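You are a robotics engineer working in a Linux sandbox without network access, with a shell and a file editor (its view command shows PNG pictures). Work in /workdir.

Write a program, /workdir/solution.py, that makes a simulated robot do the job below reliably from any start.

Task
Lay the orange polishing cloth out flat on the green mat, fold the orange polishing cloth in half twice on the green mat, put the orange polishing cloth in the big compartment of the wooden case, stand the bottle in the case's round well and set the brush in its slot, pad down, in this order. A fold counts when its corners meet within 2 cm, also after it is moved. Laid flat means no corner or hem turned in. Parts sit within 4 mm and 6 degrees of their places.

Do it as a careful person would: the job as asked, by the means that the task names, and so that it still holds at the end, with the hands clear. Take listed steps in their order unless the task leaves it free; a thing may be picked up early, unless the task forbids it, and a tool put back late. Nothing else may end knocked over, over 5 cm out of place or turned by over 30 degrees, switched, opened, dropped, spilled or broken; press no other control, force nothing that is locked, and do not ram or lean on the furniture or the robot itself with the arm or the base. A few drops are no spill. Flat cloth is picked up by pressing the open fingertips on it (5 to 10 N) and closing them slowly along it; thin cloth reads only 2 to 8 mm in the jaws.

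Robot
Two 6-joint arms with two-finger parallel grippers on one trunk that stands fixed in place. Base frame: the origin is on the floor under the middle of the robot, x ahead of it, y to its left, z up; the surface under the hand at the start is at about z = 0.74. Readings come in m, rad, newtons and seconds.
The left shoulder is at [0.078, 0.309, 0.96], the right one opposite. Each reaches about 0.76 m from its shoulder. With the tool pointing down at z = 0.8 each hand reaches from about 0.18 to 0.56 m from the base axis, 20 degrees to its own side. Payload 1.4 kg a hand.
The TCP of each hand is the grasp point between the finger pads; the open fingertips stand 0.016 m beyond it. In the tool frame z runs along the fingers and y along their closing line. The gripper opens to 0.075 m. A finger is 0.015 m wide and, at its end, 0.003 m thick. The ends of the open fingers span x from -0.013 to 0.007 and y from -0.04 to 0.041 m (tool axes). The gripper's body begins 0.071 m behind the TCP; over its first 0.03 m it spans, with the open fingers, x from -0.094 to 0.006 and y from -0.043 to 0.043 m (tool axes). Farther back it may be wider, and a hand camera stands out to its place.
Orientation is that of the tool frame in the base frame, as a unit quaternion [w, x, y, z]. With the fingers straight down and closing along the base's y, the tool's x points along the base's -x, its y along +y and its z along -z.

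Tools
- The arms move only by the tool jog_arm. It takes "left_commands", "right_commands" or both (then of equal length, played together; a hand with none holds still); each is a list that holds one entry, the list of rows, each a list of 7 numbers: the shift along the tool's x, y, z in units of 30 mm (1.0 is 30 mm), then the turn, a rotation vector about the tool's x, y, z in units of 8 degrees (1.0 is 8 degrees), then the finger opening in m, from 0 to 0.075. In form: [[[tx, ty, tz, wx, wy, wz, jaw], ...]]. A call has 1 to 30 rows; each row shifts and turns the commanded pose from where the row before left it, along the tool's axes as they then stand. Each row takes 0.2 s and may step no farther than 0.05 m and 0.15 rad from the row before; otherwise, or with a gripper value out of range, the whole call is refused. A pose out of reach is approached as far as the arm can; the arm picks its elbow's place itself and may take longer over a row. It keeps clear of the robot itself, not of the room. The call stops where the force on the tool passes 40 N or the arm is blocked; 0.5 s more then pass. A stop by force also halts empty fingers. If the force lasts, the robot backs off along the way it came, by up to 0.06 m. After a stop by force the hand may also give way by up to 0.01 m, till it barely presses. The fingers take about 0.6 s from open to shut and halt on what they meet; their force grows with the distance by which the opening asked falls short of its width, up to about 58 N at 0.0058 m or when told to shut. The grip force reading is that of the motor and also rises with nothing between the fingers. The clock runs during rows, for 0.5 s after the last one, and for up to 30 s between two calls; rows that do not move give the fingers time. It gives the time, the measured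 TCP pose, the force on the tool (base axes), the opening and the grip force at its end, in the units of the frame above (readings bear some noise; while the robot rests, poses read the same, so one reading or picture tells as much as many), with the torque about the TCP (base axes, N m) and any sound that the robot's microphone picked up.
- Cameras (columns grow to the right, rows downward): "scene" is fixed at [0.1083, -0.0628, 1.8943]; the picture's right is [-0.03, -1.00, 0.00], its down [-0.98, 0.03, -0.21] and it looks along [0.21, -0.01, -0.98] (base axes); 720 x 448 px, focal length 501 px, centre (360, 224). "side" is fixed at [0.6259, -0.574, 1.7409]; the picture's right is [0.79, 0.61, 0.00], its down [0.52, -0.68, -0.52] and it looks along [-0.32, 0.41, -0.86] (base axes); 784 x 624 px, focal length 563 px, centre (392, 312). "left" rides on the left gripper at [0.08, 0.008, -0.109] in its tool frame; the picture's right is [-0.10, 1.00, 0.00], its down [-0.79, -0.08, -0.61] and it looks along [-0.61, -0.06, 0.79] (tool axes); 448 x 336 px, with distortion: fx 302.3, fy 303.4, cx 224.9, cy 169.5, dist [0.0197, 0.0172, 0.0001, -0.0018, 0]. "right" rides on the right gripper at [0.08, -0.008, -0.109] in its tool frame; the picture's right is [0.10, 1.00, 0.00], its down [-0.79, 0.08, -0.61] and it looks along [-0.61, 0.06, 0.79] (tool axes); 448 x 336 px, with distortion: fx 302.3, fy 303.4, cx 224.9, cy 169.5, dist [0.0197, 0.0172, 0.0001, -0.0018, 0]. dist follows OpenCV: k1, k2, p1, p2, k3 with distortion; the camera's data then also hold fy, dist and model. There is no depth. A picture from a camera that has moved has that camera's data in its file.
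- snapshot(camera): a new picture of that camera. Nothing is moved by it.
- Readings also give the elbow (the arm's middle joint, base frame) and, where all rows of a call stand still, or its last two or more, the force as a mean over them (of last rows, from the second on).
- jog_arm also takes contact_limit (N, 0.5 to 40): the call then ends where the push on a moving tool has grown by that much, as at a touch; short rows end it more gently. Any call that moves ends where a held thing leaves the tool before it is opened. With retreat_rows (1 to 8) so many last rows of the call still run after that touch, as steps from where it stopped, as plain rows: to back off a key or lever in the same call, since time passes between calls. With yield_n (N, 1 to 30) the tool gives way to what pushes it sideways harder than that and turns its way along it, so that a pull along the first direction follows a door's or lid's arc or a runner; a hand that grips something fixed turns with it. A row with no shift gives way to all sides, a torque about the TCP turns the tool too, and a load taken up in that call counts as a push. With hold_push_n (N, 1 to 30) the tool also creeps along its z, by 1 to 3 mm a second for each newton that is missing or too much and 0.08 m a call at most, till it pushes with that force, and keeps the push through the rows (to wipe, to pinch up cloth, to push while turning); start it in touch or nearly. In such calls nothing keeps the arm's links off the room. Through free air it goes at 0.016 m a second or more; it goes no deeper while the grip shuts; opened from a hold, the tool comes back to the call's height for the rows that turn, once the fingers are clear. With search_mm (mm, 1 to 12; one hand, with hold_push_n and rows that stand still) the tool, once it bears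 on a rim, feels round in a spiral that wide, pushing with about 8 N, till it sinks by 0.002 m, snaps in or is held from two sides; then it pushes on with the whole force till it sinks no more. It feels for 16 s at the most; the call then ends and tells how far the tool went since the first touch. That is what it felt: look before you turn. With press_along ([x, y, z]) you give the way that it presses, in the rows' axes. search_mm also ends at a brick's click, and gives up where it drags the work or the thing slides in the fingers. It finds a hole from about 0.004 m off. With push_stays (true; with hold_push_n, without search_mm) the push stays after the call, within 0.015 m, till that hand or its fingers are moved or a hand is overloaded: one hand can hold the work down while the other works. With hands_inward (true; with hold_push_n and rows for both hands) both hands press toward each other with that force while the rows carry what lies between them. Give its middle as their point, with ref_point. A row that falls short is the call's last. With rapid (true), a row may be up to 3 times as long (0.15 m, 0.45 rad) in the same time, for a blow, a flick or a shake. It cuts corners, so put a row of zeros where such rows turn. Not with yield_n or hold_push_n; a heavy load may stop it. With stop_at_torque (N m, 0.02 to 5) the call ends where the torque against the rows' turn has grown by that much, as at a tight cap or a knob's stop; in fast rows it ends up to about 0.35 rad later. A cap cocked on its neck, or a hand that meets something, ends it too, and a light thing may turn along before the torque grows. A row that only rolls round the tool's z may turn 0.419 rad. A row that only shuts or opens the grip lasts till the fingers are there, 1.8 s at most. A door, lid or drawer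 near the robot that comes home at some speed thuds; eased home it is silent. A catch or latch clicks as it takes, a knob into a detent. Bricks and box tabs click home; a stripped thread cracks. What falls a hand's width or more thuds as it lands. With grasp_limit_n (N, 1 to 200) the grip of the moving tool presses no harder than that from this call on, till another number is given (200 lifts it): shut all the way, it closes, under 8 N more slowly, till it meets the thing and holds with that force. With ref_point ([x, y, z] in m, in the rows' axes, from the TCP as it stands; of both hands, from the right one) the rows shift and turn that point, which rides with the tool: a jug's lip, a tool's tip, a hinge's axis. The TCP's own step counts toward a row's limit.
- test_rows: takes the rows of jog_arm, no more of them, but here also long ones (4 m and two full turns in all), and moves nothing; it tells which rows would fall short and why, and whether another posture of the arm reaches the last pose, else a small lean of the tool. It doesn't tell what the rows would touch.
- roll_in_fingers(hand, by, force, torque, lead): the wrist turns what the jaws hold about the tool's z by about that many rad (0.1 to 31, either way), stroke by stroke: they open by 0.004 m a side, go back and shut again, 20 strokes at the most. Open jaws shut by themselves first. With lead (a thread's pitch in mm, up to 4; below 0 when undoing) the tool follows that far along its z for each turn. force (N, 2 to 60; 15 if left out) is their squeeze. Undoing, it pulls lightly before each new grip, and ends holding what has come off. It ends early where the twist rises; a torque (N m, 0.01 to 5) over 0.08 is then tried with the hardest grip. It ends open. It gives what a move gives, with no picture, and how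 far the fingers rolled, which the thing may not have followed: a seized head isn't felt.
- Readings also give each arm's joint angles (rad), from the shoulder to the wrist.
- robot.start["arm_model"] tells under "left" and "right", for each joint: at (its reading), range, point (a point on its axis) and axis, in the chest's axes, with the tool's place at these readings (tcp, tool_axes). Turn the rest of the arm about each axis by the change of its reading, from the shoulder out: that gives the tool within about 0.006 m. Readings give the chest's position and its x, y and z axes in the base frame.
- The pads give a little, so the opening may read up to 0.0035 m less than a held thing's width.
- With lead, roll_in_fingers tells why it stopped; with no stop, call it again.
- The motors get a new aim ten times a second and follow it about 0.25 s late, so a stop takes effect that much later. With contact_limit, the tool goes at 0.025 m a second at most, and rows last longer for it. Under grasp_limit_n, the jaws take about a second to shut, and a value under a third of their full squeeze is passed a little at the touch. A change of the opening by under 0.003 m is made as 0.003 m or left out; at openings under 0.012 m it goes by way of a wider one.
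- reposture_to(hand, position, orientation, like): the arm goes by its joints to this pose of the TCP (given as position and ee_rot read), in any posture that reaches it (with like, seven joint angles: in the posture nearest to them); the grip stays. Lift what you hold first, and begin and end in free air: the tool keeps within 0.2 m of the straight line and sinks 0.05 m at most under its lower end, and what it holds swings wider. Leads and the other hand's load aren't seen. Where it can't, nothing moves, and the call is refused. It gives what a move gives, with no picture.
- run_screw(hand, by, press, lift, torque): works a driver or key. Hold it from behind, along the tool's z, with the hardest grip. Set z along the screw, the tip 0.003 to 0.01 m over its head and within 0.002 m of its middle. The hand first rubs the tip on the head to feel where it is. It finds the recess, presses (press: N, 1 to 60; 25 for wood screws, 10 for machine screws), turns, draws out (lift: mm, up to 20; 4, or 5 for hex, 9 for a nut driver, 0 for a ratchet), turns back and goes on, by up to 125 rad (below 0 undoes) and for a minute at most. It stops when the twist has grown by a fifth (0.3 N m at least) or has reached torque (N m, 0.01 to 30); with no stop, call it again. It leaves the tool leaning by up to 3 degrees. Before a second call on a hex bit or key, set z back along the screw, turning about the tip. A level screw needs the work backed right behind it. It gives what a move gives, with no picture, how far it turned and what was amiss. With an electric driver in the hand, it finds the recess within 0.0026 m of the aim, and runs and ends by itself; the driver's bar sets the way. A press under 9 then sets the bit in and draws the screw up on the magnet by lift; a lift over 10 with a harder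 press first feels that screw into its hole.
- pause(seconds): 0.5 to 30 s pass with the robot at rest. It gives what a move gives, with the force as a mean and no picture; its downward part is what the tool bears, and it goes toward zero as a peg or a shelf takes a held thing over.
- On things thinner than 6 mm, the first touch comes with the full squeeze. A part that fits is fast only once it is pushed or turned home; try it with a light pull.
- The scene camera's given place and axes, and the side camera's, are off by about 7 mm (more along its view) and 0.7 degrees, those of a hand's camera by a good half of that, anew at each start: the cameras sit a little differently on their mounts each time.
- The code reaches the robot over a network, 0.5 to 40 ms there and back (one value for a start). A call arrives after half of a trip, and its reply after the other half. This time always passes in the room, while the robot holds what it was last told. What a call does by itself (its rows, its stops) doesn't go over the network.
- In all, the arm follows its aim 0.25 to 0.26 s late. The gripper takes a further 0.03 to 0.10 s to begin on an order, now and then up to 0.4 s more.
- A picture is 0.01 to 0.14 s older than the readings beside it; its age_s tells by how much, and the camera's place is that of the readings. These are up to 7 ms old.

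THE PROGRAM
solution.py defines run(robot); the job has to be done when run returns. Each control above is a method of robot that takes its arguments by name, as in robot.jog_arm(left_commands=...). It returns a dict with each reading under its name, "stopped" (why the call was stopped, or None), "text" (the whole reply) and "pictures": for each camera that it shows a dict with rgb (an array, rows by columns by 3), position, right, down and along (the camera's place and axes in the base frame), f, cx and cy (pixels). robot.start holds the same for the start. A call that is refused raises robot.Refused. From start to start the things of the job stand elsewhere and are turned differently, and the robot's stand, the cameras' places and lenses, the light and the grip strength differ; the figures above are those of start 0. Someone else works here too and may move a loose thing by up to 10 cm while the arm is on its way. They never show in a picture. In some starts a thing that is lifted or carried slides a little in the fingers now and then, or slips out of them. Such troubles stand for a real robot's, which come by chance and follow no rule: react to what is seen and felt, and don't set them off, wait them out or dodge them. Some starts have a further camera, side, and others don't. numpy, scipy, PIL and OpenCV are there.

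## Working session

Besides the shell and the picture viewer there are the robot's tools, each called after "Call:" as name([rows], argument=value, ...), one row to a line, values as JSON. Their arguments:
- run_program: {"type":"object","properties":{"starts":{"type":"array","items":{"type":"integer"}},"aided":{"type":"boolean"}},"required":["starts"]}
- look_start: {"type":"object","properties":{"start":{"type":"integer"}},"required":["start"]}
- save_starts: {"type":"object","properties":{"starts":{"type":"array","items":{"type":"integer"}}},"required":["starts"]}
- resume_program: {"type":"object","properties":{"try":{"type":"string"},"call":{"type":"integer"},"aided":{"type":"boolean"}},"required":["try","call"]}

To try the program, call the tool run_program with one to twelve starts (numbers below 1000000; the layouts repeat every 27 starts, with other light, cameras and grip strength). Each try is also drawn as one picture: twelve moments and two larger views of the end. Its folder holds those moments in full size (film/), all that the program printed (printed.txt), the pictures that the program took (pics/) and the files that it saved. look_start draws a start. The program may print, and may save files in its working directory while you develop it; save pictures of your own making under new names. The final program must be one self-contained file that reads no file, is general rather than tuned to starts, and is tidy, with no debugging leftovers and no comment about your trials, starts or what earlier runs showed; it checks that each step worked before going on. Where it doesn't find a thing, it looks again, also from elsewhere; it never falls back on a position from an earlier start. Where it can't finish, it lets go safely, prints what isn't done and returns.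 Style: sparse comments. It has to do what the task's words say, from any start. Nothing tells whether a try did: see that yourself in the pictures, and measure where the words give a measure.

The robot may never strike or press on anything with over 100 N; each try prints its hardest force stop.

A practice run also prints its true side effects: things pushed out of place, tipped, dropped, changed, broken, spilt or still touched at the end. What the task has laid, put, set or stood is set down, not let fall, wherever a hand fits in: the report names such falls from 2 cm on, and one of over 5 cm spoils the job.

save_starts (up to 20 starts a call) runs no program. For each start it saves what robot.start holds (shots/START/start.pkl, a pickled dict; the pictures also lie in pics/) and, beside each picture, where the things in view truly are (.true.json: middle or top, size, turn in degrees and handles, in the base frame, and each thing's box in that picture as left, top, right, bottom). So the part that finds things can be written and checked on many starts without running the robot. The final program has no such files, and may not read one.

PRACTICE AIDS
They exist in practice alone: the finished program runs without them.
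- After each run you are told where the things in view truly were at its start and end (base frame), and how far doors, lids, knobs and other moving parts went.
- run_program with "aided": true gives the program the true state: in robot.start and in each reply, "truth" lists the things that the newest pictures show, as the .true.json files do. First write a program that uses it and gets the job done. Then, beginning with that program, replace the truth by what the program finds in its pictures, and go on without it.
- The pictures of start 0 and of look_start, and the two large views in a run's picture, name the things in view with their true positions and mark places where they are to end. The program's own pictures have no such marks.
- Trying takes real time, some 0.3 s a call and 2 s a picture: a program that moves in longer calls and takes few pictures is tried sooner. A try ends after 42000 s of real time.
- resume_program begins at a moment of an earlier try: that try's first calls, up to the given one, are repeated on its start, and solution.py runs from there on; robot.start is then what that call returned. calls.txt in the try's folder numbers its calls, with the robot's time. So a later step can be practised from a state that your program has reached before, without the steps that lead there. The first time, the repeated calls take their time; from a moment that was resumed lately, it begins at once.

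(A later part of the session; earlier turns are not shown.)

Call:
run_program(starts=[135,136,137,139,140,141,143,144,149,150,151,156], aided=true)

```text
start 135: the program ran to its end; ended at 584 s after 374 calls; force stops 0; side effects: none; picture: runs/265_start135/film.png
truly, at the start (base frame, m): orange polishing cloth middle [0.447, -0.444, 0.756], its own corners [[0.411, -0.342, 0.741], [0.452, -0.416, 0.741], [0.53, -0.51, 0.741], [0.487, -0.414, 0.741]], 26% lying open; green mat top [0.475, -0.155, 0.74], turned -90.0 degrees; big compartment of the wooden case top [0.435, 0.198, 0.75], turned -90.0 degrees; cleaner bottle middle [0.5, 0.435, 0.789], turned -43.0 degrees; record brush middle [0.399, 0.332, 0.76], turned -81.0 degrees; cleaning job tray middle [0.435, 0.21, 0.747], turned -90.0 degrees; wooden case middle [0.435, 0.168, 0.758], turned -90.0 degrees
truly, at the end (base frame, m): orange polishing cloth middle [0.403, -0.129, 0.743], its own corners [[0.332, -0.25, 0.742], [0.335, -0.247, 0.741], [0.359, 0.006, 0.741], [0.358, -0.007, 0.753]], 51% lying open; green mat top [0.475, -0.155, 0.74], turned -90.0 degrees; big compartment of the wooden case top [0.435, 0.198, 0.75], turned -90.0 degrees; cleaner bottle middle [0.5, 0.435, 0.789], turned -43.0 degrees; record brush middle [0.399, 0.332, 0.76], turned -81.0 degrees; cleaning job tray middle [0.435, 0.21, 0.747], turned -90.0 degrees; wooden case middle [0.435, 0.168, 0.758], turned -90.0 degrees
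truly, parts that move: channel one fader slides from 0 (shut) to 70 (open) mm: 0 at the start, 0 to 0 on the way, 0 at the end

start 136: the program ran to its end; ended at 655 s after 379 calls; force stops 0; side effects: none; picture: runs/265_start136/film.png
truly, at the start (base frame, m): orange polishing cloth middle [0.497, -0.466, 0.757], its own corners [[0.425, -0.378, 0.741], [0.483, -0.442, 0.741], [0.597, -0.46, 0.741], [0.466, -0.53, 0.741]], 27% lying open; green mat top [0.525, -0.155, 0.74], turned -90.0 degrees; big compartment of the wooden case top [0.485, 0.198, 0.75], turned -90.0 degrees; cleaner bottle middle [0.554, 0.421, 0.789], turned 162.0 degrees; record brush middle [0.449, 0.332, 0.76], turned -81.0 degrees; cleaning job tray middle [0.485, 0.21, 0.747], turned -90.0 degrees; wooden case middle [0.485, 0.168, 0.758], turned -90.0 degrees
truly, at the end (base frame, m): orange polishing cloth middle [0.501, 0.171, 0.765], its own corners [[0.536, 0.064, 0.771], [0.535, 0.069, 0.772], [0.419, 0.147, 0.755], [0.419, 0.155, 0.757]], 32% lying open; green mat top [0.525, -0.155, 0.74], turned -90.0 degrees; big compartment of the wooden case top [0.485, 0.198, 0.75], turned -90.0 degrees; cleaner bottle middle [0.554, 0.421, 0.789], turned 162.0 degrees; record brush middle [0.449, 0.332, 0.76], turned -81.0 degrees; wooden case middle [0.485, 0.168, 0.758], turned -90.0 degrees; cleaning job tray middle [0.485, 0.21, 0.747], turned -90.0 degrees
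truly, parts that move: channel one fader slides from 0 (shut) to 70 (open) mm: 0 at the start, 0 to 0 on the way, 0 at the end; channel two fader slides from 0 (shut) to 70 (open) mm: 8 at the start, 8 to 8 on the way, 8 at the end; channel three fader slides from 0 (shut) to 70 (open) mm: 4 at the start, 4 to 4 on the way, 4 at the end; channel four fader slides from 0 (shut) to 70 (open) mm: 0 at the start, 0 to 0 on the way, 0 at the end; channel five fader slides from 0 (shut) to 70 (open) mm: 8 at the start, 8 to 8 on the way, 8 at the end

start 137: the program ran to its end; ended at 683 s after 407 calls; force stops 0; side effects: none; picture: runs/265_start137/film.png
truly, at the start (base frame, m): orange polishing cloth middle [0.508, -0.236, 0.757], its own corners [[0.471, -0.147, 0.741], [0.516, -0.216, 0.741], [0.597, -0.288, 0.741], [0.5, -0.174, 0.776]], 23% lying open; green mat top [0.525, -0.005, 0.74], turned -90.0 degrees; big compartment of the wooden case top [0.485, 0.348, 0.75], turned -90.0 degrees; cleaner bottle middle [0.54, 0.547, 0.789], turned 124.0 degrees; record brush middle [0.449, 0.482, 0.76], turned -81.0 degrees; cleaning job tray middle [0.485, 0.36, 0.747], turned -90.0 degrees; wooden case middle [0.485, 0.318, 0.758], turned -90.0 degrees
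truly, at the end (base frame, m): orange polishing cloth middle [0.496, 0.352, 0.753], its own corners [[0.437, 0.294, 0.753], [0.439, 0.292, 0.752], [0.442, 0.294, 0.754], [0.434, 0.291, 0.754]], 27% lying open; green mat top [0.525, -0.005, 0.74], turned -90.0 degrees; big compartment of the wooden case top [0.485, 0.348, 0.75], turned -90.0 degrees; cleaner bottle middle [0.54, 0.547, 0.789], turned 124.0 degrees; record brush middle [0.449, 0.482, 0.76], turned -81.0 degrees; wooden case middle [0.485, 0.318, 0.758], turned -90.0 degrees; cleaning job tray middle [0.485, 0.36, 0.747], turned -90.0 degrees; channel one fader middle [0.485, -0.648, 0.789], slid to 0.0 (shut 0.0, open 0.07); channel two fader middle [0.481, -0.678, 0.789], slid to 0.008 (shut 0.0, open 0.07); channel three fader middle [0.466, -0.705, 0.789], slid to 0.004 (shut 0.0, open 0.07); channel four fader middle [0.451, -0.731, 0.789], slid to 0.0 (shut 0.0, open 0.07); channel five fader middle [0.447, -0.762, 0.789], slid to 0.008 (shut 0.0, open 0.07); channel six fader middle [0.432, -0.788, 0.789], slid to 0.004 (shut 0.0, open 0.07)
truly, parts that move: channel one fader slides from 0 (shut) to 70 (open) mm: 0 at the start, 0 to 0 on the way, 0 at the end; channel two fader slides from 0 (shut) to 70 (open) mm: 8 at the start, 8 to 8 on the way, 8 at the end; channel three fader slides from 0 (shut) to 70 (open) mm: 4 at the start, 4 to 4 on the way, 4 at the end; channel four fader slides from 0 (shut) to 70 (open) mm: 0 at the start, 0 to 0 on the way, 0 at the end; channel six fader slides from 0 (shut) to 70 (open) mm: 4 at the start, 4 to 4 on the way, 4 at the end; channel five fader slides from 0 (shut) to 70 (open) mm: 8 at the start, 8 to 8 on the way, 8 at the end

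start 139: the program ran to its end; ended at 542 s after 331 calls; force stops 0; side effects: none; picture: runs/265_start139/film.png
truly, at the start (base frame, m): orange polishing cloth middle [0.378, -0.489, 0.755], its own corners [[0.387, -0.373, 0.741], [0.389, -0.451, 0.741], [0.441, -0.556, 0.741], [0.405, -0.584, 0.741]], 24% lying open; green mat top [0.475, -0.155, 0.74], turned -90.0 degrees; big compartment of the wooden case top [0.435, 0.198, 0.75], turned -90.0 degrees; cleaner bottle middle [0.5, 0.448, 0.789], turned -172.0 degrees; record brush middle [0.399, 0.332, 0.76], turned -81.0 degrees; cleaning job tray middle [0.435, 0.21, 0.747], turned -90.0 degrees; wooden case middle [0.435, 0.168, 0.758], turned -90.0 degrees
truly, at the end (base frame, m): orange polishing cloth middle [0.439, 0.2, 0.755], its own corners [[0.378, 0.138, 0.751], [0.395, 0.135, 0.752], [0.382, 0.139, 0.754], [0.378, 0.14, 0.752]], 26% lying open; green mat top [0.475, -0.155, 0.74], turned -90.0 degrees; big compartment of the wooden case top [0.435, 0.198, 0.75], turned -90.0 degrees; cleaner bottle middle [0.5, 0.448, 0.789], turned -172.0 degrees; record brush middle [0.399, 0.332, 0.76], turned -81.0 degrees; wooden case middle [0.435, 0.168, 0.758], turned -90.0 degrees; cleaning job tray middle [0.435, 0.21, 0.747], turned -90.0 degrees
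truly, parts that move: channel one fader slides from 0 (shut) to 70 (open) mm: 0 at the start, 0 to 0 on the way, 0 at the end; channel two fader slides from 0 (shut) to 70 (open) mm: 8 at the start, 8 to 8 on the way, 8 at the end; channel three fader slides from 0 (shut) to 70 (open) mm: 4 at the start, 4 to 4 on the way, 4 at the end

start 140: the program ran to its end; ended at 499 s after 314 calls; force stops 0; side effects: none; picture: runs/265_start140/film.png
truly, at the start (base frame, m): orange polishing cloth middle [0.467, -0.252, 0.757], its own corners [[0.46, -0.149, 0.741], [0.478, -0.227, 0.741], [0.525, -0.346, 0.741], [0.504, -0.221, 0.75]], 23% lying open; green mat top [0.475, 0.045, 0.74], turned -90.0 degrees; big compartment of the wooden case top [0.435, 0.398, 0.75], turned -90.0 degrees; cleaner bottle middle [0.495, 0.646, 0.789], turned -20.0 degrees; record brush middle [0.399, 0.532, 0.76], turned -81.0 degrees; cleaning job tray middle [0.435, 0.41, 0.747], turned -90.0 degrees; wooden case middle [0.435, 0.368, 0.758], turned -90.0 degrees
truly, at the end (base frame, m): orange polishing cloth middle [0.452, 0.377, 0.761], its own corners [[0.451, 0.277, 0.773], [0.463, 0.278, 0.775], [0.382, 0.345, 0.757], [0.39, 0.338, 0.751]], 30% lying open; green mat top [0.475, 0.045, 0.74], turned -90.0 degrees; big compartment of the wooden case top [0.435, 0.398, 0.75], turned -90.0 degrees; cleaner bottle middle [0.495, 0.646, 0.789], turned -20.0 degrees; record brush middle [0.399, 0.532, 0.76], turned -81.0 degrees; wooden case middle [0.435, 0.368, 0.758], turned -90.0 degrees; cleaning job tray middle [0.435, 0.41, 0.747], turned -90.0 degrees; channel one fader middle [0.435, -0.597, 0.789], slid to 0.0 (shut 0.0, open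 0.07); channel two fader middle [0.431, -0.628, 0.789], slid to 0.008 (shut 0.0, open 0.07); channel three fader middle [0.416, -0.655, 0.789], slid to 0.004 (shut 0.0, open 0.07); channel four fader middle [0.401, -0.681, 0.789], slid to 0.0 (shut 0.0, open 0.07); channel five fader middle [0.397, -0.712, 0.789], slid to 0.008 (shut 0.0, open 0.07); channel six fader middle [0.382, -0.738, 0.789], slid to 0.004 (shut 0.0, open 0.07); effect fader middle [0.367, -0.764, 0.789], slid to 0.0 (shut 0.0, open 0.07); group fader middle [0.354, -0.796, 0.789], slid to 0.0 (shut 0.0, open 0.07); mixer effect mute button middle [0.385, -0.79, 0.787], slid to -0.0 (shut 0.0, open 0.002)
truly, parts that move: channel one fader slides from 0 (shut) to 70 (open) mm: 0 at the start, 0 to 0 on the way, 0 at the end; channel two fader slides from 0 (shut) to 70 (open) mm: 8 at the start, 8 to 8 on the way, 8 at the end; channel three fader slides from 0 (shut) to 70 (open) mm: 4 at the start, 4 to 4 on the way, 4 at the end; channel four fader slides from 0 (shut) to 70 (open) mm: 0 at the start, 0 to 0 on the way, 0 at the end; channel five fader slides from 0 (shut) to 70 (open) mm: 8 at the start, 8 to 8 on the way, 8 at the end; channel six fader slides from 0 (shut) to 70 (open) mm: 4 at the start, 4 to 4 on the way, 4 at the end; effect fader slides from 0 (shut) to 70 (open) mm: 0 at the start, 0 to 0 on the way, 0 at the end; group fader slides from 0 (shut) to 70 (open) mm: 0 at the start, 0 to 0 on the way, 0 at the end

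start 141: the program ran to its end; ended at 821 s after 504 calls; force stops 0; side effects: care cloth is still touched; picture: runs/265_start141/film.png
truly, at the start (base frame, m): orange polishing cloth middle [0.467, -0.399, 0.757], its own corners [[0.415, -0.306, 0.741], [0.476, -0.368, 0.741], [0.572, -0.44, 0.741], [0.403, -0.442, 0.741]], 30% lying open; green mat top [0.475, -0.105, 0.74], turned -90.0 degrees; big compartment of the wooden case top [0.435, 0.248, 0.75], turned -90.0 degrees; cleaner bottle middle [0.499, 0.487, 0.789], turned 25.0 degrees; record brush middle [0.399, 0.382, 0.76], turned -81.0 degrees; cleaning job tray middle [0.435, 0.26, 0.747], turned -90.0 degrees; wooden case middle [0.435, 0.218, 0.758], turned -90.0 degrees
truly, at the end (base frame, m): orange polishing cloth middle [0.402, -0.033, 0.745], its own corners [[0.342, 0.083, 0.754], [0.35, 0.084, 0.751], [0.358, -0.135, 0.74], [0.364, -0.138, 0.755]], 46% lying open; green mat top [0.475, -0.105, 0.74], turned -90.0 degrees; big compartment of the wooden case top [0.435, 0.248, 0.75], turned -90.0 degrees; cleaner bottle middle [0.499, 0.487, 0.789], turned 25.0 degrees; record brush middle [0.399, 0.382, 0.76], turned -81.0 degrees; wooden case middle [0.435, 0.218, 0.758], turned -90.0 degrees; cleaning job tray middle [0.435, 0.26, 0.747], turned -90.0 degrees
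truly, parts that move: channel one fader slides from 0 (shut) to 70 (open) mm: 0 at the start, 0 to 0 on the way, 0 at the end; channel two fader slides from 0 (shut) to 70 (open) mm: 8 at the start, 8 to 8 on the way, 8 at the end; channel three fader slides from 0 (shut) to 70 (open) mm: 4 at the start, 4 to 4 on the way, 4 at the end

start 143: the program ran to its end; ended at 769 s after 462 calls; force stops 0; side effects: none; picture: runs/265_start143/film.png
truly, at the start (base frame, m): orange polishing cloth middle [0.462, -0.385, 0.754], its own corners [[0.44, -0.281, 0.741], [0.469, -0.356, 0.741], [0.56, -0.476, 0.741], [0.374, -0.395, 0.741]], 35% lying open; green mat top [0.425, -0.055, 0.74], turned -90.0 degrees; big compartment of the wooden case top [0.385, 0.298, 0.75], turned -90.0 degrees; cleaner bottle middle [0.453, 0.543, 0.789], turned -13.0 degrees; record brush middle [0.349, 0.432, 0.76], turned -81.0 degrees; cleaning job tray middle [0.385, 0.31, 0.747], turned -90.0 degrees; wooden case middle [0.385, 0.268, 0.758], turned -90.0 degrees
truly, at the end (base frame, m): orange polishing cloth middle [0.391, 0.339, 0.756], its own corners [[0.373, 0.29, 0.787], [0.337, 0.291, 0.752], [0.34, 0.301, 0.758], [0.386, 0.281, 0.789]], 28% lying open; green mat top [0.425, -0.055, 0.74], turned -90.0 degrees; big compartment of the wooden case top [0.383, 0.353, 0.75], turned -86.0 degrees; cleaner bottle middle [0.453, 0.543, 0.789], turned -13.0 degrees; record brush middle [0.349, 0.455, 0.76], turned -87.0 degrees; wooden case middle [0.385, 0.323, 0.758], turned -86.0 degrees; cleaning job tray middle [0.385, 0.319, 0.747], turned -89.0 degrees; channel one fader middle [0.384, -0.697, 0.789], slid to 0.0 (shut 0.0, open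 0.07); channel two fader middle [0.381, -0.728, 0.789], slid to 0.008 (shut 0.0, open 0.07); channel three fader middle [0.366, -0.755, 0.789], slid to 0.004 (shut 0.0, open 0.07); channel four fader middle [0.351, -0.781, 0.789], slid to 0.0 (shut 0.0, open 0.07); channel five fader middle [0.347, -0.812, 0.789], slid to 0.008 (shut 0.0, open 0.07)
truly, parts that move: channel one fader slides from 0 (shut) to 70 (open) mm: 0 at the start, 0 to 0 on the way, 0 at the end; channel two fader slides from 0 (shut) to 70 (open) mm: 8 at the start, 8 to 8 on the way, 8 at the end; channel three fader slides from 0 (shut) to 70 (open) mm: 4 at the start, 4 to 4 on the way, 4 at the end; channel four fader slides from 0 (shut) to 70 (open) mm: 0 at the start, 0 to 0 on the way, 0 at the end; channel five fader slides from 0 (shut) to 70 (open) mm: 8 at the start, 8 to 8 on the way, 8 at the end; channel six fader slides from 0 (shut) to 70 (open) mm: 4 at the start, 4 to 4 on the way, 4 at the end; effect fader slides from 0 (shut) to 70 (open) mm: 0 at the start, 0 to 0 on the way, 0 at the end

start 144: the program ran to its end; ended at 821 s after 551 calls; force stops 0; side effects: care cloth is still touched; picture: runs/265_start144/film.png
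truly, at the start (base frame, m): orange polishing cloth middle [0.479, -0.374, 0.756], its own corners [[0.497, -0.263, 0.741], [0.505, -0.345, 0.741], [0.541, -0.465, 0.741], [0.406, -0.353, 0.741]], 30% lying open; green mat top [0.525, -0.105, 0.74], turned -90.0 degrees; big compartment of the wooden case top [0.485, 0.248, 0.75], turned -90.0 degrees; cleaner bottle middle [0.486, 0.496, 0.789], turned -94.0 degrees; record brush middle [0.449, 0.382, 0.76], turned -81.0 degrees; cleaning job tray middle [0.485, 0.26, 0.747], turned -90.0 degrees; wooden case middle [0.485, 0.218, 0.758], turned -90.0 degrees
truly, at the end (base frame, m): orange polishing cloth middle [0.452, -0.092, 0.743], its own corners [[0.394, 0.035, 0.741], [0.399, 0.024, 0.753], [0.413, -0.221, 0.743], [0.413, -0.216, 0.74]], 49% lying open; green mat top [0.525, -0.105, 0.74], turned -90.0 degrees; big compartment of the wooden case top [0.485, 0.248, 0.75], turned -90.0 degrees; cleaner bottle middle [0.486, 0.496, 0.789], turned -94.0 degrees; record brush middle [0.449, 0.382, 0.76], turned -81.0 degrees; wooden case middle [0.485, 0.218, 0.758], turned -90.0 degrees; cleaning job tray middle [0.485, 0.26, 0.747], turned -90.0 degrees
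truly, parts that move: channel one fader slides from 0 (shut) to 70 (open) mm: 0 at the start, 0 to 0 on the way, 0 at the end; channel two fader slides from 0 (shut) to 70 (open) mm: 8 at the start, 8 to 8 on the way, 8 at the end; channel three fader slides from 0 (shut) to 70 (open) mm: 4 at the start, 4 to 4 on the way, 4 at the end

start 149: the program ran to its end; ended at 642 s after 352 calls; force stops 0; side effects: none; picture: runs/265_start149/film.png
truly, at the start (base frame, m): orange polishing cloth middle [0.465, -0.309, 0.757], its own corners [[0.476, -0.193, 0.741], [0.47, -0.289, 0.741], [0.515, -0.383, 0.744], [0.474, -0.254, 0.773]], 24% lying open; green mat top [0.525, -0.055, 0.74], turned -90.0 degrees; big compartment of the wooden case top [0.485, 0.298, 0.75], turned -90.0 degrees; cleaner bottle middle [0.523, 0.543, 0.789], turned -73.0 degrees; record brush middle [0.449, 0.432, 0.76], turned -81.0 degrees; cleaning job tray middle [0.485, 0.31, 0.747], turned -90.0 degrees; wooden case middle [0.485, 0.268, 0.758], turned -90.0 degrees
truly, at the end (base frame, m): orange polishing cloth middle [0.519, -0.028, 0.742], its own corners [[0.393, 0.104, 0.745], [0.411, -0.14, 0.767], [0.645, -0.157, 0.741], [0.643, 0.093, 0.741]], 94% lying open; green mat top [0.525, -0.055, 0.74], turned -90.0 degrees; big compartment of the wooden case top [0.485, 0.298, 0.75], turned -90.0 degrees; cleaner bottle middle [0.523, 0.543, 0.789], turned -73.0 degrees; record brush middle [0.449, 0.432, 0.76], turned -81.0 degrees; wooden case middle [0.485, 0.268, 0.758], turned -90.0 degrees; cleaning job tray middle [0.485, 0.31, 0.747], turned -90.0 degrees
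truly, parts that move: channel one fader slides from 0 (shut) to 70 (open) mm: 0 at the start, 0 to 0 on the way, 0 at the end; channel two fader slides from 0 (shut) to 70 (open) mm: 8 at the start, 8 to 8 on the way, 8 at the end; channel three fader slides from 0 (shut) to 70 (open) mm: 4 at the start, 4 to 4 on the way, 4 at the end; channel four fader slides from 0 (shut) to 70 (open) mm: 0 at the start, 0 to 0 on the way, 0 at the end; channel five fader slides from 0 (shut) to 70 (open) mm: 8 at the start, 8 to 8 on the way, 8 at the end; channel six fader slides from 0 (shut) to 70 (open) mm: 4 at the start, 4 to 4 on the way, 4 at the end

start 150: the program ran to its end; ended at 547 s after 350 calls; force stops 0; side effects: none; picture: runs/265_start150/film.png
truly, at the start (base frame, m): orange polishing cloth middle [0.437, -0.379, 0.757], its own corners [[0.376, -0.292, 0.741], [0.431, -0.354, 0.741], [0.557, -0.431, 0.741], [0.371, -0.407, 0.741]], 30% lying open; green mat top [0.475, -0.055, 0.74], turned -90.0 degrees; big compartment of the wooden case top [0.435, 0.298, 0.75], turned -90.0 degrees; cleaner bottle middle [0.524, 0.546, 0.789], turned 158.0 degrees; record brush middle [0.399, 0.432, 0.76], turned -81.0 degrees; cleaning job tray middle [0.435, 0.31, 0.747], turned -90.0 degrees; wooden case middle [0.435, 0.268, 0.758], turned -90.0 degrees
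truly, at the end (base frame, m): orange polishing cloth middle [0.397, -0.041, 0.742], its own corners [[0.342, -0.17, 0.741], [0.338, 0.083, 0.741], [0.339, 0.089, 0.741], [0.342, -0.168, 0.741]], 50% lying open; green mat top [0.475, -0.055, 0.74], turned -90.0 degrees; big compartment of the wooden case top [0.435, 0.298, 0.75], turned -90.0 degrees; cleaner bottle middle [0.524, 0.546, 0.789], turned 158.0 degrees; record brush middle [0.399, 0.432, 0.76], turned -81.0 degrees; cleaning job tray middle [0.435, 0.31, 0.747], turned -90.0 degrees; wooden case middle [0.435, 0.268, 0.758], turned -90.0 degrees; channel one fader middle [0.435, -0.697, 0.789], slid to 0.0 (shut 0.0, open 0.07); channel two fader middle [0.431, -0.728, 0.789], slid to 0.008 (shut 0.0, open 0.07); channel three fader middle [0.416, -0.754, 0.789], slid to 0.004 (shut 0.0, open 0.07); channel four fader middle [0.401, -0.781, 0.789], slid to 0.0 (shut 0.0, open 0.07); channel five fader middle [0.397, -0.812, 0.789], slid to 0.008 (shut 0.0, open 0.07)
truly, parts that move: channel one fader slides from 0 (shut) to 70 (open) mm: 0 at the start, 0 to 0 on the way, 0 at the end; channel two fader slides from 0 (shut) to 70 (open) mm: 8 at the start, 8 to 8 on the way, 8 at the end; channel three fader slides from 0 (shut) to 70 (open) mm: 4 at the start, 4 to 4 on the way, 4 at the end; channel four fader slides from 0 (shut) to 70 (open) mm: 0 at the start, 0 to 0 on the way, 0 at the end; channel five fader slides from 0 (shut) to 70 (open) mm: 8 at the start, 8 to 8 on the way, 8 at the end; channel six fader slides from 0 (shut) to 70 (open) mm: 4 at the start, 4 to 4 on the way, 4 at the end; rack amplifier power switch turns from -13 (shut) to 13 (open) degrees: -13 at the start, -13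 to -13 on the way, -13 at the end

start 151: the program ran to its end; ended at 659 s after 367 calls; force stops 0; side effects: none; picture: runs/265_start151/film.png
truly, at the start (base frame, m): orange polishing cloth middle [0.426, -0.453, 0.755], its own corners [[0.398, -0.351, 0.741], [0.427, -0.417, 0.741], [0.521, -0.516, 0.741], [0.377, -0.472, 0.741]], 26% lying open; green mat top [0.425, -0.105, 0.74], turned -90.0 degrees; big compartment of the wooden case top [0.385, 0.248, 0.75], turned -90.0 degrees; cleaner bottle middle [0.449, 0.489, 0.789], turned -152.0 degrees; record brush middle [0.349, 0.382, 0.76], turned -81.0 degrees; cleaning job tray middle [0.385, 0.26, 0.747], turned -90.0 degrees; wooden case middle [0.385, 0.218, 0.758], turned -90.0 degrees
truly, at the end (base frame, m): orange polishing cloth middle [0.392, 0.247, 0.757], its own corners [[0.34, 0.186, 0.752], [0.335, 0.19, 0.751], [0.336, 0.194, 0.761], [0.342, 0.181, 0.751]], 24% lying open; green mat top [0.425, -0.105, 0.74], turned -90.0 degrees; big compartment of the wooden case top [0.385, 0.248, 0.75], turned -90.0 degrees; cleaner bottle middle [0.449, 0.489, 0.789], turned -152.0 degrees; record brush middle [0.349, 0.382, 0.76], turned -81.0 degrees; wooden case middle [0.385, 0.218, 0.758], turned -90.0 degrees; cleaning job tray middle [0.385, 0.26, 0.747], turned -90.0 degrees; channel one fader middle [0.384, -0.747, 0.789], slid to 0.0 (shut 0.0, open 0.07); channel two fader middle [0.381, -0.778, 0.789], slid to 0.008 (shut 0.0, open 0.07); channel three fader middle [0.366, -0.805, 0.789], slid to 0.004 (shut 0.0, open 0.07)
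truly, parts that move: channel one fader slides from 0 (shut) to 70 (open) mm: 0 at the start, 0 to 0 on the way, 0 at the end; channel two fader slides from 0 (shut) to 70 (open) mm: 8 at the start, 8 to 8 on the way, 8 at the end; channel three fader slides from 0 (shut) to 70 (open) mm: 4 at the start, 4 to 4 on the way, 4 at the end

start 156: the program ran to its end; ended at 641 s after 387 calls; force stops 0; side effects: care cloth is still touched; picture: runs/265_start156/film.png
truly, at the start (base frame, m): orange polishing cloth middle [0.498, -0.327, 0.757], its own corners [[0.483, -0.223, 0.741], [0.485, -0.309, 0.741], [0.556, -0.415, 0.741], [0.536, -0.292, 0.741]], 26% lying open; green mat top [0.575, -0.055, 0.74], turned -90.0 degrees; big compartment of the wooden case top [0.535, 0.298, 0.75], turned -90.0 degrees; cleaner bottle middle [0.585, 0.518, 0.789], turned -89.0 degrees; record brush middle [0.499, 0.432, 0.76], turned -81.0 degrees; cleaning job tray middle [0.535, 0.31, 0.747], turned -90.0 degrees; wooden case middle [0.535, 0.268, 0.758], turned -90.0 degrees
truly, at the end (base frame, m): orange polishing cloth middle [0.561, -0.011, 0.886], its own corners [[0.577, -0.113, 0.944], [0.564, 0.043, 0.944], [0.54, 0.102, 0.759], [0.58, -0.125, 0.796]], 20% lying open; green mat top [0.575, -0.055, 0.74], turned -90.0 degrees; big compartment of the wooden case top [0.535, 0.298, 0.75], turned -90.0 degrees; cleaner bottle middle [0.585, 0.518, 0.789], turned -89.0 degrees; record brush middle [0.499, 0.432, 0.76], turned -81.0 degrees; wooden case middle [0.535, 0.268, 0.758], turned -90.0 degrees; cleaning job tray middle [0.535, 0.31, 0.747], turned -90.0 degrees
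truly, parts that move: channel one fader slides from 0 (shut) to 70 (open) mm: 0 at the start, 0 to 0 on the way, 0 at the end; channel two fader slides from 0 (shut) to 70 (open) mm: 8 at the start, 8 to 8 on the way, 8 at the end; channel three fader slides from 0 (shut) to 70 (open) mm: 4 at the start, 4 to 4 on the way, 4 at the end; channel four fader slides from 0 (shut) to 70 (open) mm: 0 at the start, 0 to 0 on the way, 0 at the end; channel five fader slides from 0 (shut) to 70 (open) mm: 8 at the start, 8 to 8 on the way, 8 at the end; channel six fader slides from 0 (shut) to 70 (open) mm: 4 at the start, 4 to 4 on the way, 4 at the end; effect fader slides from 0 (shut) to 70 (open) mm: 0 at the start, 0 to 0 on the way, 0 at the end; mixer return knob turns from -135 (shut) to 135 (open) degrees: 50 at the start, 50 to 50 on the way, 50 at the end
```

```bash
cd /workdir; ls; ls src tools | head -150; wc -c src/*
```

```text
pics
runs
shots
solution.py
src
src_bak_060
src_bak_108
src_bak_127
src_bak_128
src_bak_136
src_bak_161
src_bak_166
src_bak_184
src_bak_189
src_bak_195
src_bak_200
src_bak_204
src_bak_206
src_bak_210
src_bak_239
src_bak_245
src_bak_259
src_bak_261
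start0
tools
view
src:
a_core.py
b_hands.py
c_see.py
d_spread.py
dev.py
e_fold.py
exp1.py
exp10.py
exp100.py
exp101.py
exp102.py
exp103.py
exp104.py
exp105.py
exp106.py
exp107.py
exp108.py
exp109.py
exp11.py
exp110.py
exp111.py
exp12.py
exp13.py
exp14.py
exp15.py
exp16.py
exp17.py
exp18.py
exp19.py
exp2.py
exp20.py
exp21.py
exp22.py
exp23.py
exp24.py
exp25.py
exp26.py
exp27.py
exp28.py
exp29.py
exp3.py
exp30.py
exp31.py
exp32.py
exp33.py
exp34.py
exp35.py
exp36.py
exp37.py
exp38.py
exp4.py
exp40.py
exp41.py
exp42.py
exp43.py
exp44.py
exp45.py
exp46.py
exp47.py
exp48.py
exp49.py
exp5.py
exp50.py
exp51.py
exp52.py
exp53.py
exp54.py
exp55.py
exp56.py
exp57.py
exp58.py
exp59.py
exp6.py
exp60.py
exp61.py
exp62.py
exp63.py
exp64.py
exp65.py
exp66.py
exp7.py
exp70.py
exp71.py
exp72.py
exp73.py
exp74.py
exp75.py
exp76.py
exp77.py
exp78.py
exp79.py
exp8.py
exp80.py
exp81.py
exp82.py
exp83.py
exp84.py
exp85.py
exp86.py
exp87.py
exp88.py
exp89.py
exp9.py
exp90.py
exp91.py
exp92.py
exp93.py
exp94.py
exp95.py
exp96.py
exp97.py
exp98.py
exp99.py
exp_cal.py
f_things.py
full.py
g_stow.py
h_run.py
k.py
kin0.py
old_fold.py
var.py
x_book.py
x_flip.py
x_single.py
x_smooth.py
x_trial.py
x_util.py

tools:
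ALL
both.sh
build.py
cal10.py
cal11.py
cal117.py
cal12.py
cal13.py
cal14.py
cal15.py
cal16.py
cal17.py
cal9.py
calfit.py
calfit2.py
calfit3.py
calfit4.py
caseortho.py
cl.py
 29423 src/a_core.py
 10060 src/b_hands.py
  7957 src/c_see.py
 22905 src/d_spread.py
  6909 src/dev.py
 20701 src/e_fold.py
  2406 src/exp1.py
  1694 src/exp10.py
  1536 src/exp100.py
   978 src/exp101.py
  2177 src/exp102.py
  3349 src/exp103.py
  3248 src/exp104.py
  4374 src/exp105.py
  3823 src/exp106.py
  5890 src/exp107.py
  5315 src/exp108.py
   508 src/exp109.py
   656 src/exp11.py
  1165 src/exp110.py
   699 src/exp111.py
   777 src/exp12.py
  1000 src/exp13.py
    95 src/exp14.py
   722 src/exp15.py
   864 src/exp16.py
  1498 src/exp17.py
  1053 src/exp18.py
    98 src/exp19.py
  1265 src/exp2.py
  1192 src/exp20.py
  1693 src/exp21.py
  1048 src/exp22.py
   988 src/exp23.py
  1094 src/exp24.py
  2031 src/exp25.py
  2328 src/exp26.py
  3910 src/exp27.py
  2757 src/exp28.py
  1538 src/exp29.py
  2792 src/exp3.py
  1815 src/exp30.py
  3398 src/exp31.py
  3294 src/exp32.py
   434 src/exp33.py
   948 src/exp34.py
  1616 src/exp35.py
  1177 src/exp36.py
  2476 src/exp37.py
  4098 src/exp38.py
  1725 src/exp4.py
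   641 src/exp40.py
   939 src/exp41.py
  1441 src/exp42.py
  1677 src/exp43.py
   242 src/exp44.py
  1914 src/exp45.py
  1195 src/exp46.py
  1289 src/exp47.py
   889 src/exp48.py
   290 src/exp49.py
  1467 src/exp5.py
  2334 src/exp50.py
  1046 src/exp51.py
  2062 src/exp52.py
   511 src/exp53.py
  2281 src/exp54.py
   313 src/exp55.py
  3661 src/exp56.py
   444 src/exp57.py
  2073 src/exp58.py
  1305 src/exp59.py
  1611 src/exp6.py
   269 src/exp60.py
  1357 src/exp61.py
  1582 src/exp62.py
   738 src/exp63.py
   165 src/exp64.py
  1118 src/exp65.py
  1095 src/exp66.py
  1553 src/exp7.py
  3859 src/exp70.py
  2792 src/exp71.py
   680 src/exp72.py
  3524 src/exp73.py
   137 src/exp74.py
   338 src/exp75.py
  2380 src/exp76.py
  2137 src/exp77.py
  1174 src/exp78.py
  1205 src/exp79.py
   164 src/exp8.py
  2791 src/exp80.py
  1883 src/exp81.py
  1068 src/exp82.py
   514 src/exp83.py
   854 src/exp84.py
   336 src/exp85.py
   240 src/exp86.py
   447 src/exp87.py
  1007 src/exp88.py
  1956 src/exp89.py
  3015 src/exp9.py
   979 src/exp90.py
  2059 src/exp91.py
   711 src/exp92.py
   987 src/exp93.py
   315 src/exp94.py
   374 src/exp95.py
   107 src/exp96.py
  1631 src/exp97.py
  3781 src/exp98.py
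  1113 src/exp99.py
  2632 src/exp_cal.py
  9664 src/f_things.py
    76 src/full.py
 10154 src/g_stow.py
   980 src/h_run.py
  2926 src/k.py
  2031 src/kin0.py
  7868 src/old_fold.py
    14 src/var.py
  3266 src/x_book.py
  2617 src/x_flip.py
  3420 src/x_single.py
  1728 src/x_smooth.py
  2456 src/x_trial.py
  2566 src/x_util.py
319955 total
```

```bash
cd /workdir; cat tools/f12.sh; sh tools/f12.sh '265_*' | cut -c1-220
```

```text
for d in runs/$1; do echo == ${d#runs/}; grep -E "\] flat|free1|end opt|    ruck|    in |clamp|bite|up w|laid2|free2|wedged|\] bay|PACKED|setback|EXC|again|square|   bay|corners" $d/log.txt | grep -v turn_square | sed -e 's/ open .*//; s/ b \[.*//; s/  */ /g; s/^ \[[0-9]*\]//; s/ruck [0-9]* [0-9]* room/r/; s/ at /@/; s/setback fold_twice the right hand.*/MISS/; s/end option.*base/base/; s/ par.*//; s/EXC.*dev limit.*/LIMIT/; s/setback pack1\? the left.*/MISS/' | tr '\n' '|'; echo; done
== 265_start135
 corners [([-43, 18], 200, 10.9, 0.98, ''), ([126, 11], 171, 15.1, 0.12, ''), ([82, 178], 2, 18.2, 1.0, '')]|[207 335s] flat| free1 259/259 [[0,-11,12],[-8,-259,0],[-9,-256,0]]| base [2, 2, 2]| r 5@59| r 5@57| r 6@58| r 
== 265_start136
 corners [([-49, 35], 185, 12.2, 1.0, 'T'), ([-12, 122], 96, 13.2, 0.97, ''), ([55, 193], 12, 20.7, 1.0, '')]|[285 505s] flat| free1 253/253 [[-1,-2,0],[2,-253,1],[2,-251,0]]| base [2, 2, 3]| r 9@44| in 43 [43, 20, 0]| c
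== 265_start137
 corners [([91, -116], 227, 2.8, 0.92, 'T'), ([-61, -25], 181, 2.9, 0.7, ''), ([56, -106], 215, 6.8, 1.0, '')]|[294 505s] flat| free1 254/254 [[2,4,1],[-6,-248,-8],[-3,-250,-9]]| base [1, 2, 4]| r 8@49| in 49 [48, 20, 0]
== 265_start139
 corners [([-37, 32], 183, 10.2, 1.0, 'T'), ([89, 175], 7, 29.2, 0.92, 'T'), ([116, -132], 303, 56.4, 0.97, 'T')]| wipe setback the cloth is out of reach| corners [([-82, 52], 211, 2.5, 1.0, 'T'), ([92, 191], 12, 7.6, 0.
== 265_start140
 corners [([104, -147], 223, 1.8, 1.0, ''), ([-17, 72], 105, 5.8, 0.99, 'T'), ([28, -150], 234, 9.7, 0.86, 'T')]|[220 348s] flat| free1 256/256 [[2,5,2],[3,-248,6],[4,-251,-3]]| base [1, 2, 2]| r 7@34| in 28 [36, 20, 1]|
== 265_start141
 corners [([69, -99], 257, 3.0, 1.0, ''), ([-22, 39], 160, 5.2, 0.99, ''), ([120, -91], 251, 8.9, 1.0, 'T')]|[160 266s] flat| free1 233/233 [[-5,-38,18],[-8,-233,0],[-9,-233,0]]| again the cloth lies askew| corners [([-9
== 265_start143
 corners [([-61, 17], 221, 5.9, 1.0, 'T'), ([117, -143], 328, 38.2, 1.0, 'T'), ([-33, 67], 165, 56.5, 1.0, '')]| corners [([118, -81], 232, 7.2, 1.0, ''), ([-69, 100], 162, 25.6, 0.99, ''), ([41, -110], 263, 30.3, 0.66, 
== 265_start144
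 corners [([-75, 48], 194, 10.4, 1.0, 'T'), ([70, 198], 20, 21.7, 0.91, ''), ([92, -132], 311, 159.5, 1.0, 'T')]|[147 223s] flat| free1 256/256 [[-2,-2,0],[-1,-256,-1],[-1,-253,-2]]| base [2, 2, 2]| r 7@50| in 49 [49, 19
== 265_start149
 corners [([54, -174], 359, 3.5, 0.91, 'T'), ([-166, -159], 415, 12.4, 0.99, 'T'), ([87, -102], 288, 16.1, 0.88, '')]|LIMIT|
== 265_start150
 corners [([-79, 40], 195, 3.2, 0.96, 'T'), ([102, -99], 247, 6.5, 0.95, 'T'), ([107, 142], 25, 7.7, 1.0, '')]|[190 313s] flat| free1 256/256 [[1,-2,1],[-2,-253,1],[-4,-256,0]]| base [1, 1, 1]| r 2@28| r 3@28| r 7@47| in
== 265_start151
 corners [([6, -45], 187, 4.2, 0.92, 'T'), ([82, 171], 47, 8.2, 1.0, ''), ([40, 130], 46, 22.0, 0.75, 'T')]|[273 508s] flat| free1 252/252 [[2,1,8],[-4,-250,5],[-4,-251,0]]| base [2, 2, 3]| r 9@36| in 38 [39, 22, 0]| cla
== 265_start156
 corners [([-93, 51], 164, 7.8, 0.98, 'T'), ([5, 161], 18, 24.0, 0.99, ''), ([-50, 82], 112, 34.4, 0.55, '')]|[130 201s] flat| setback fold_once the cloth was out of reach| free1 258/259 [[-5,2,6],[4,-250,1],[10,-256,0]]
```

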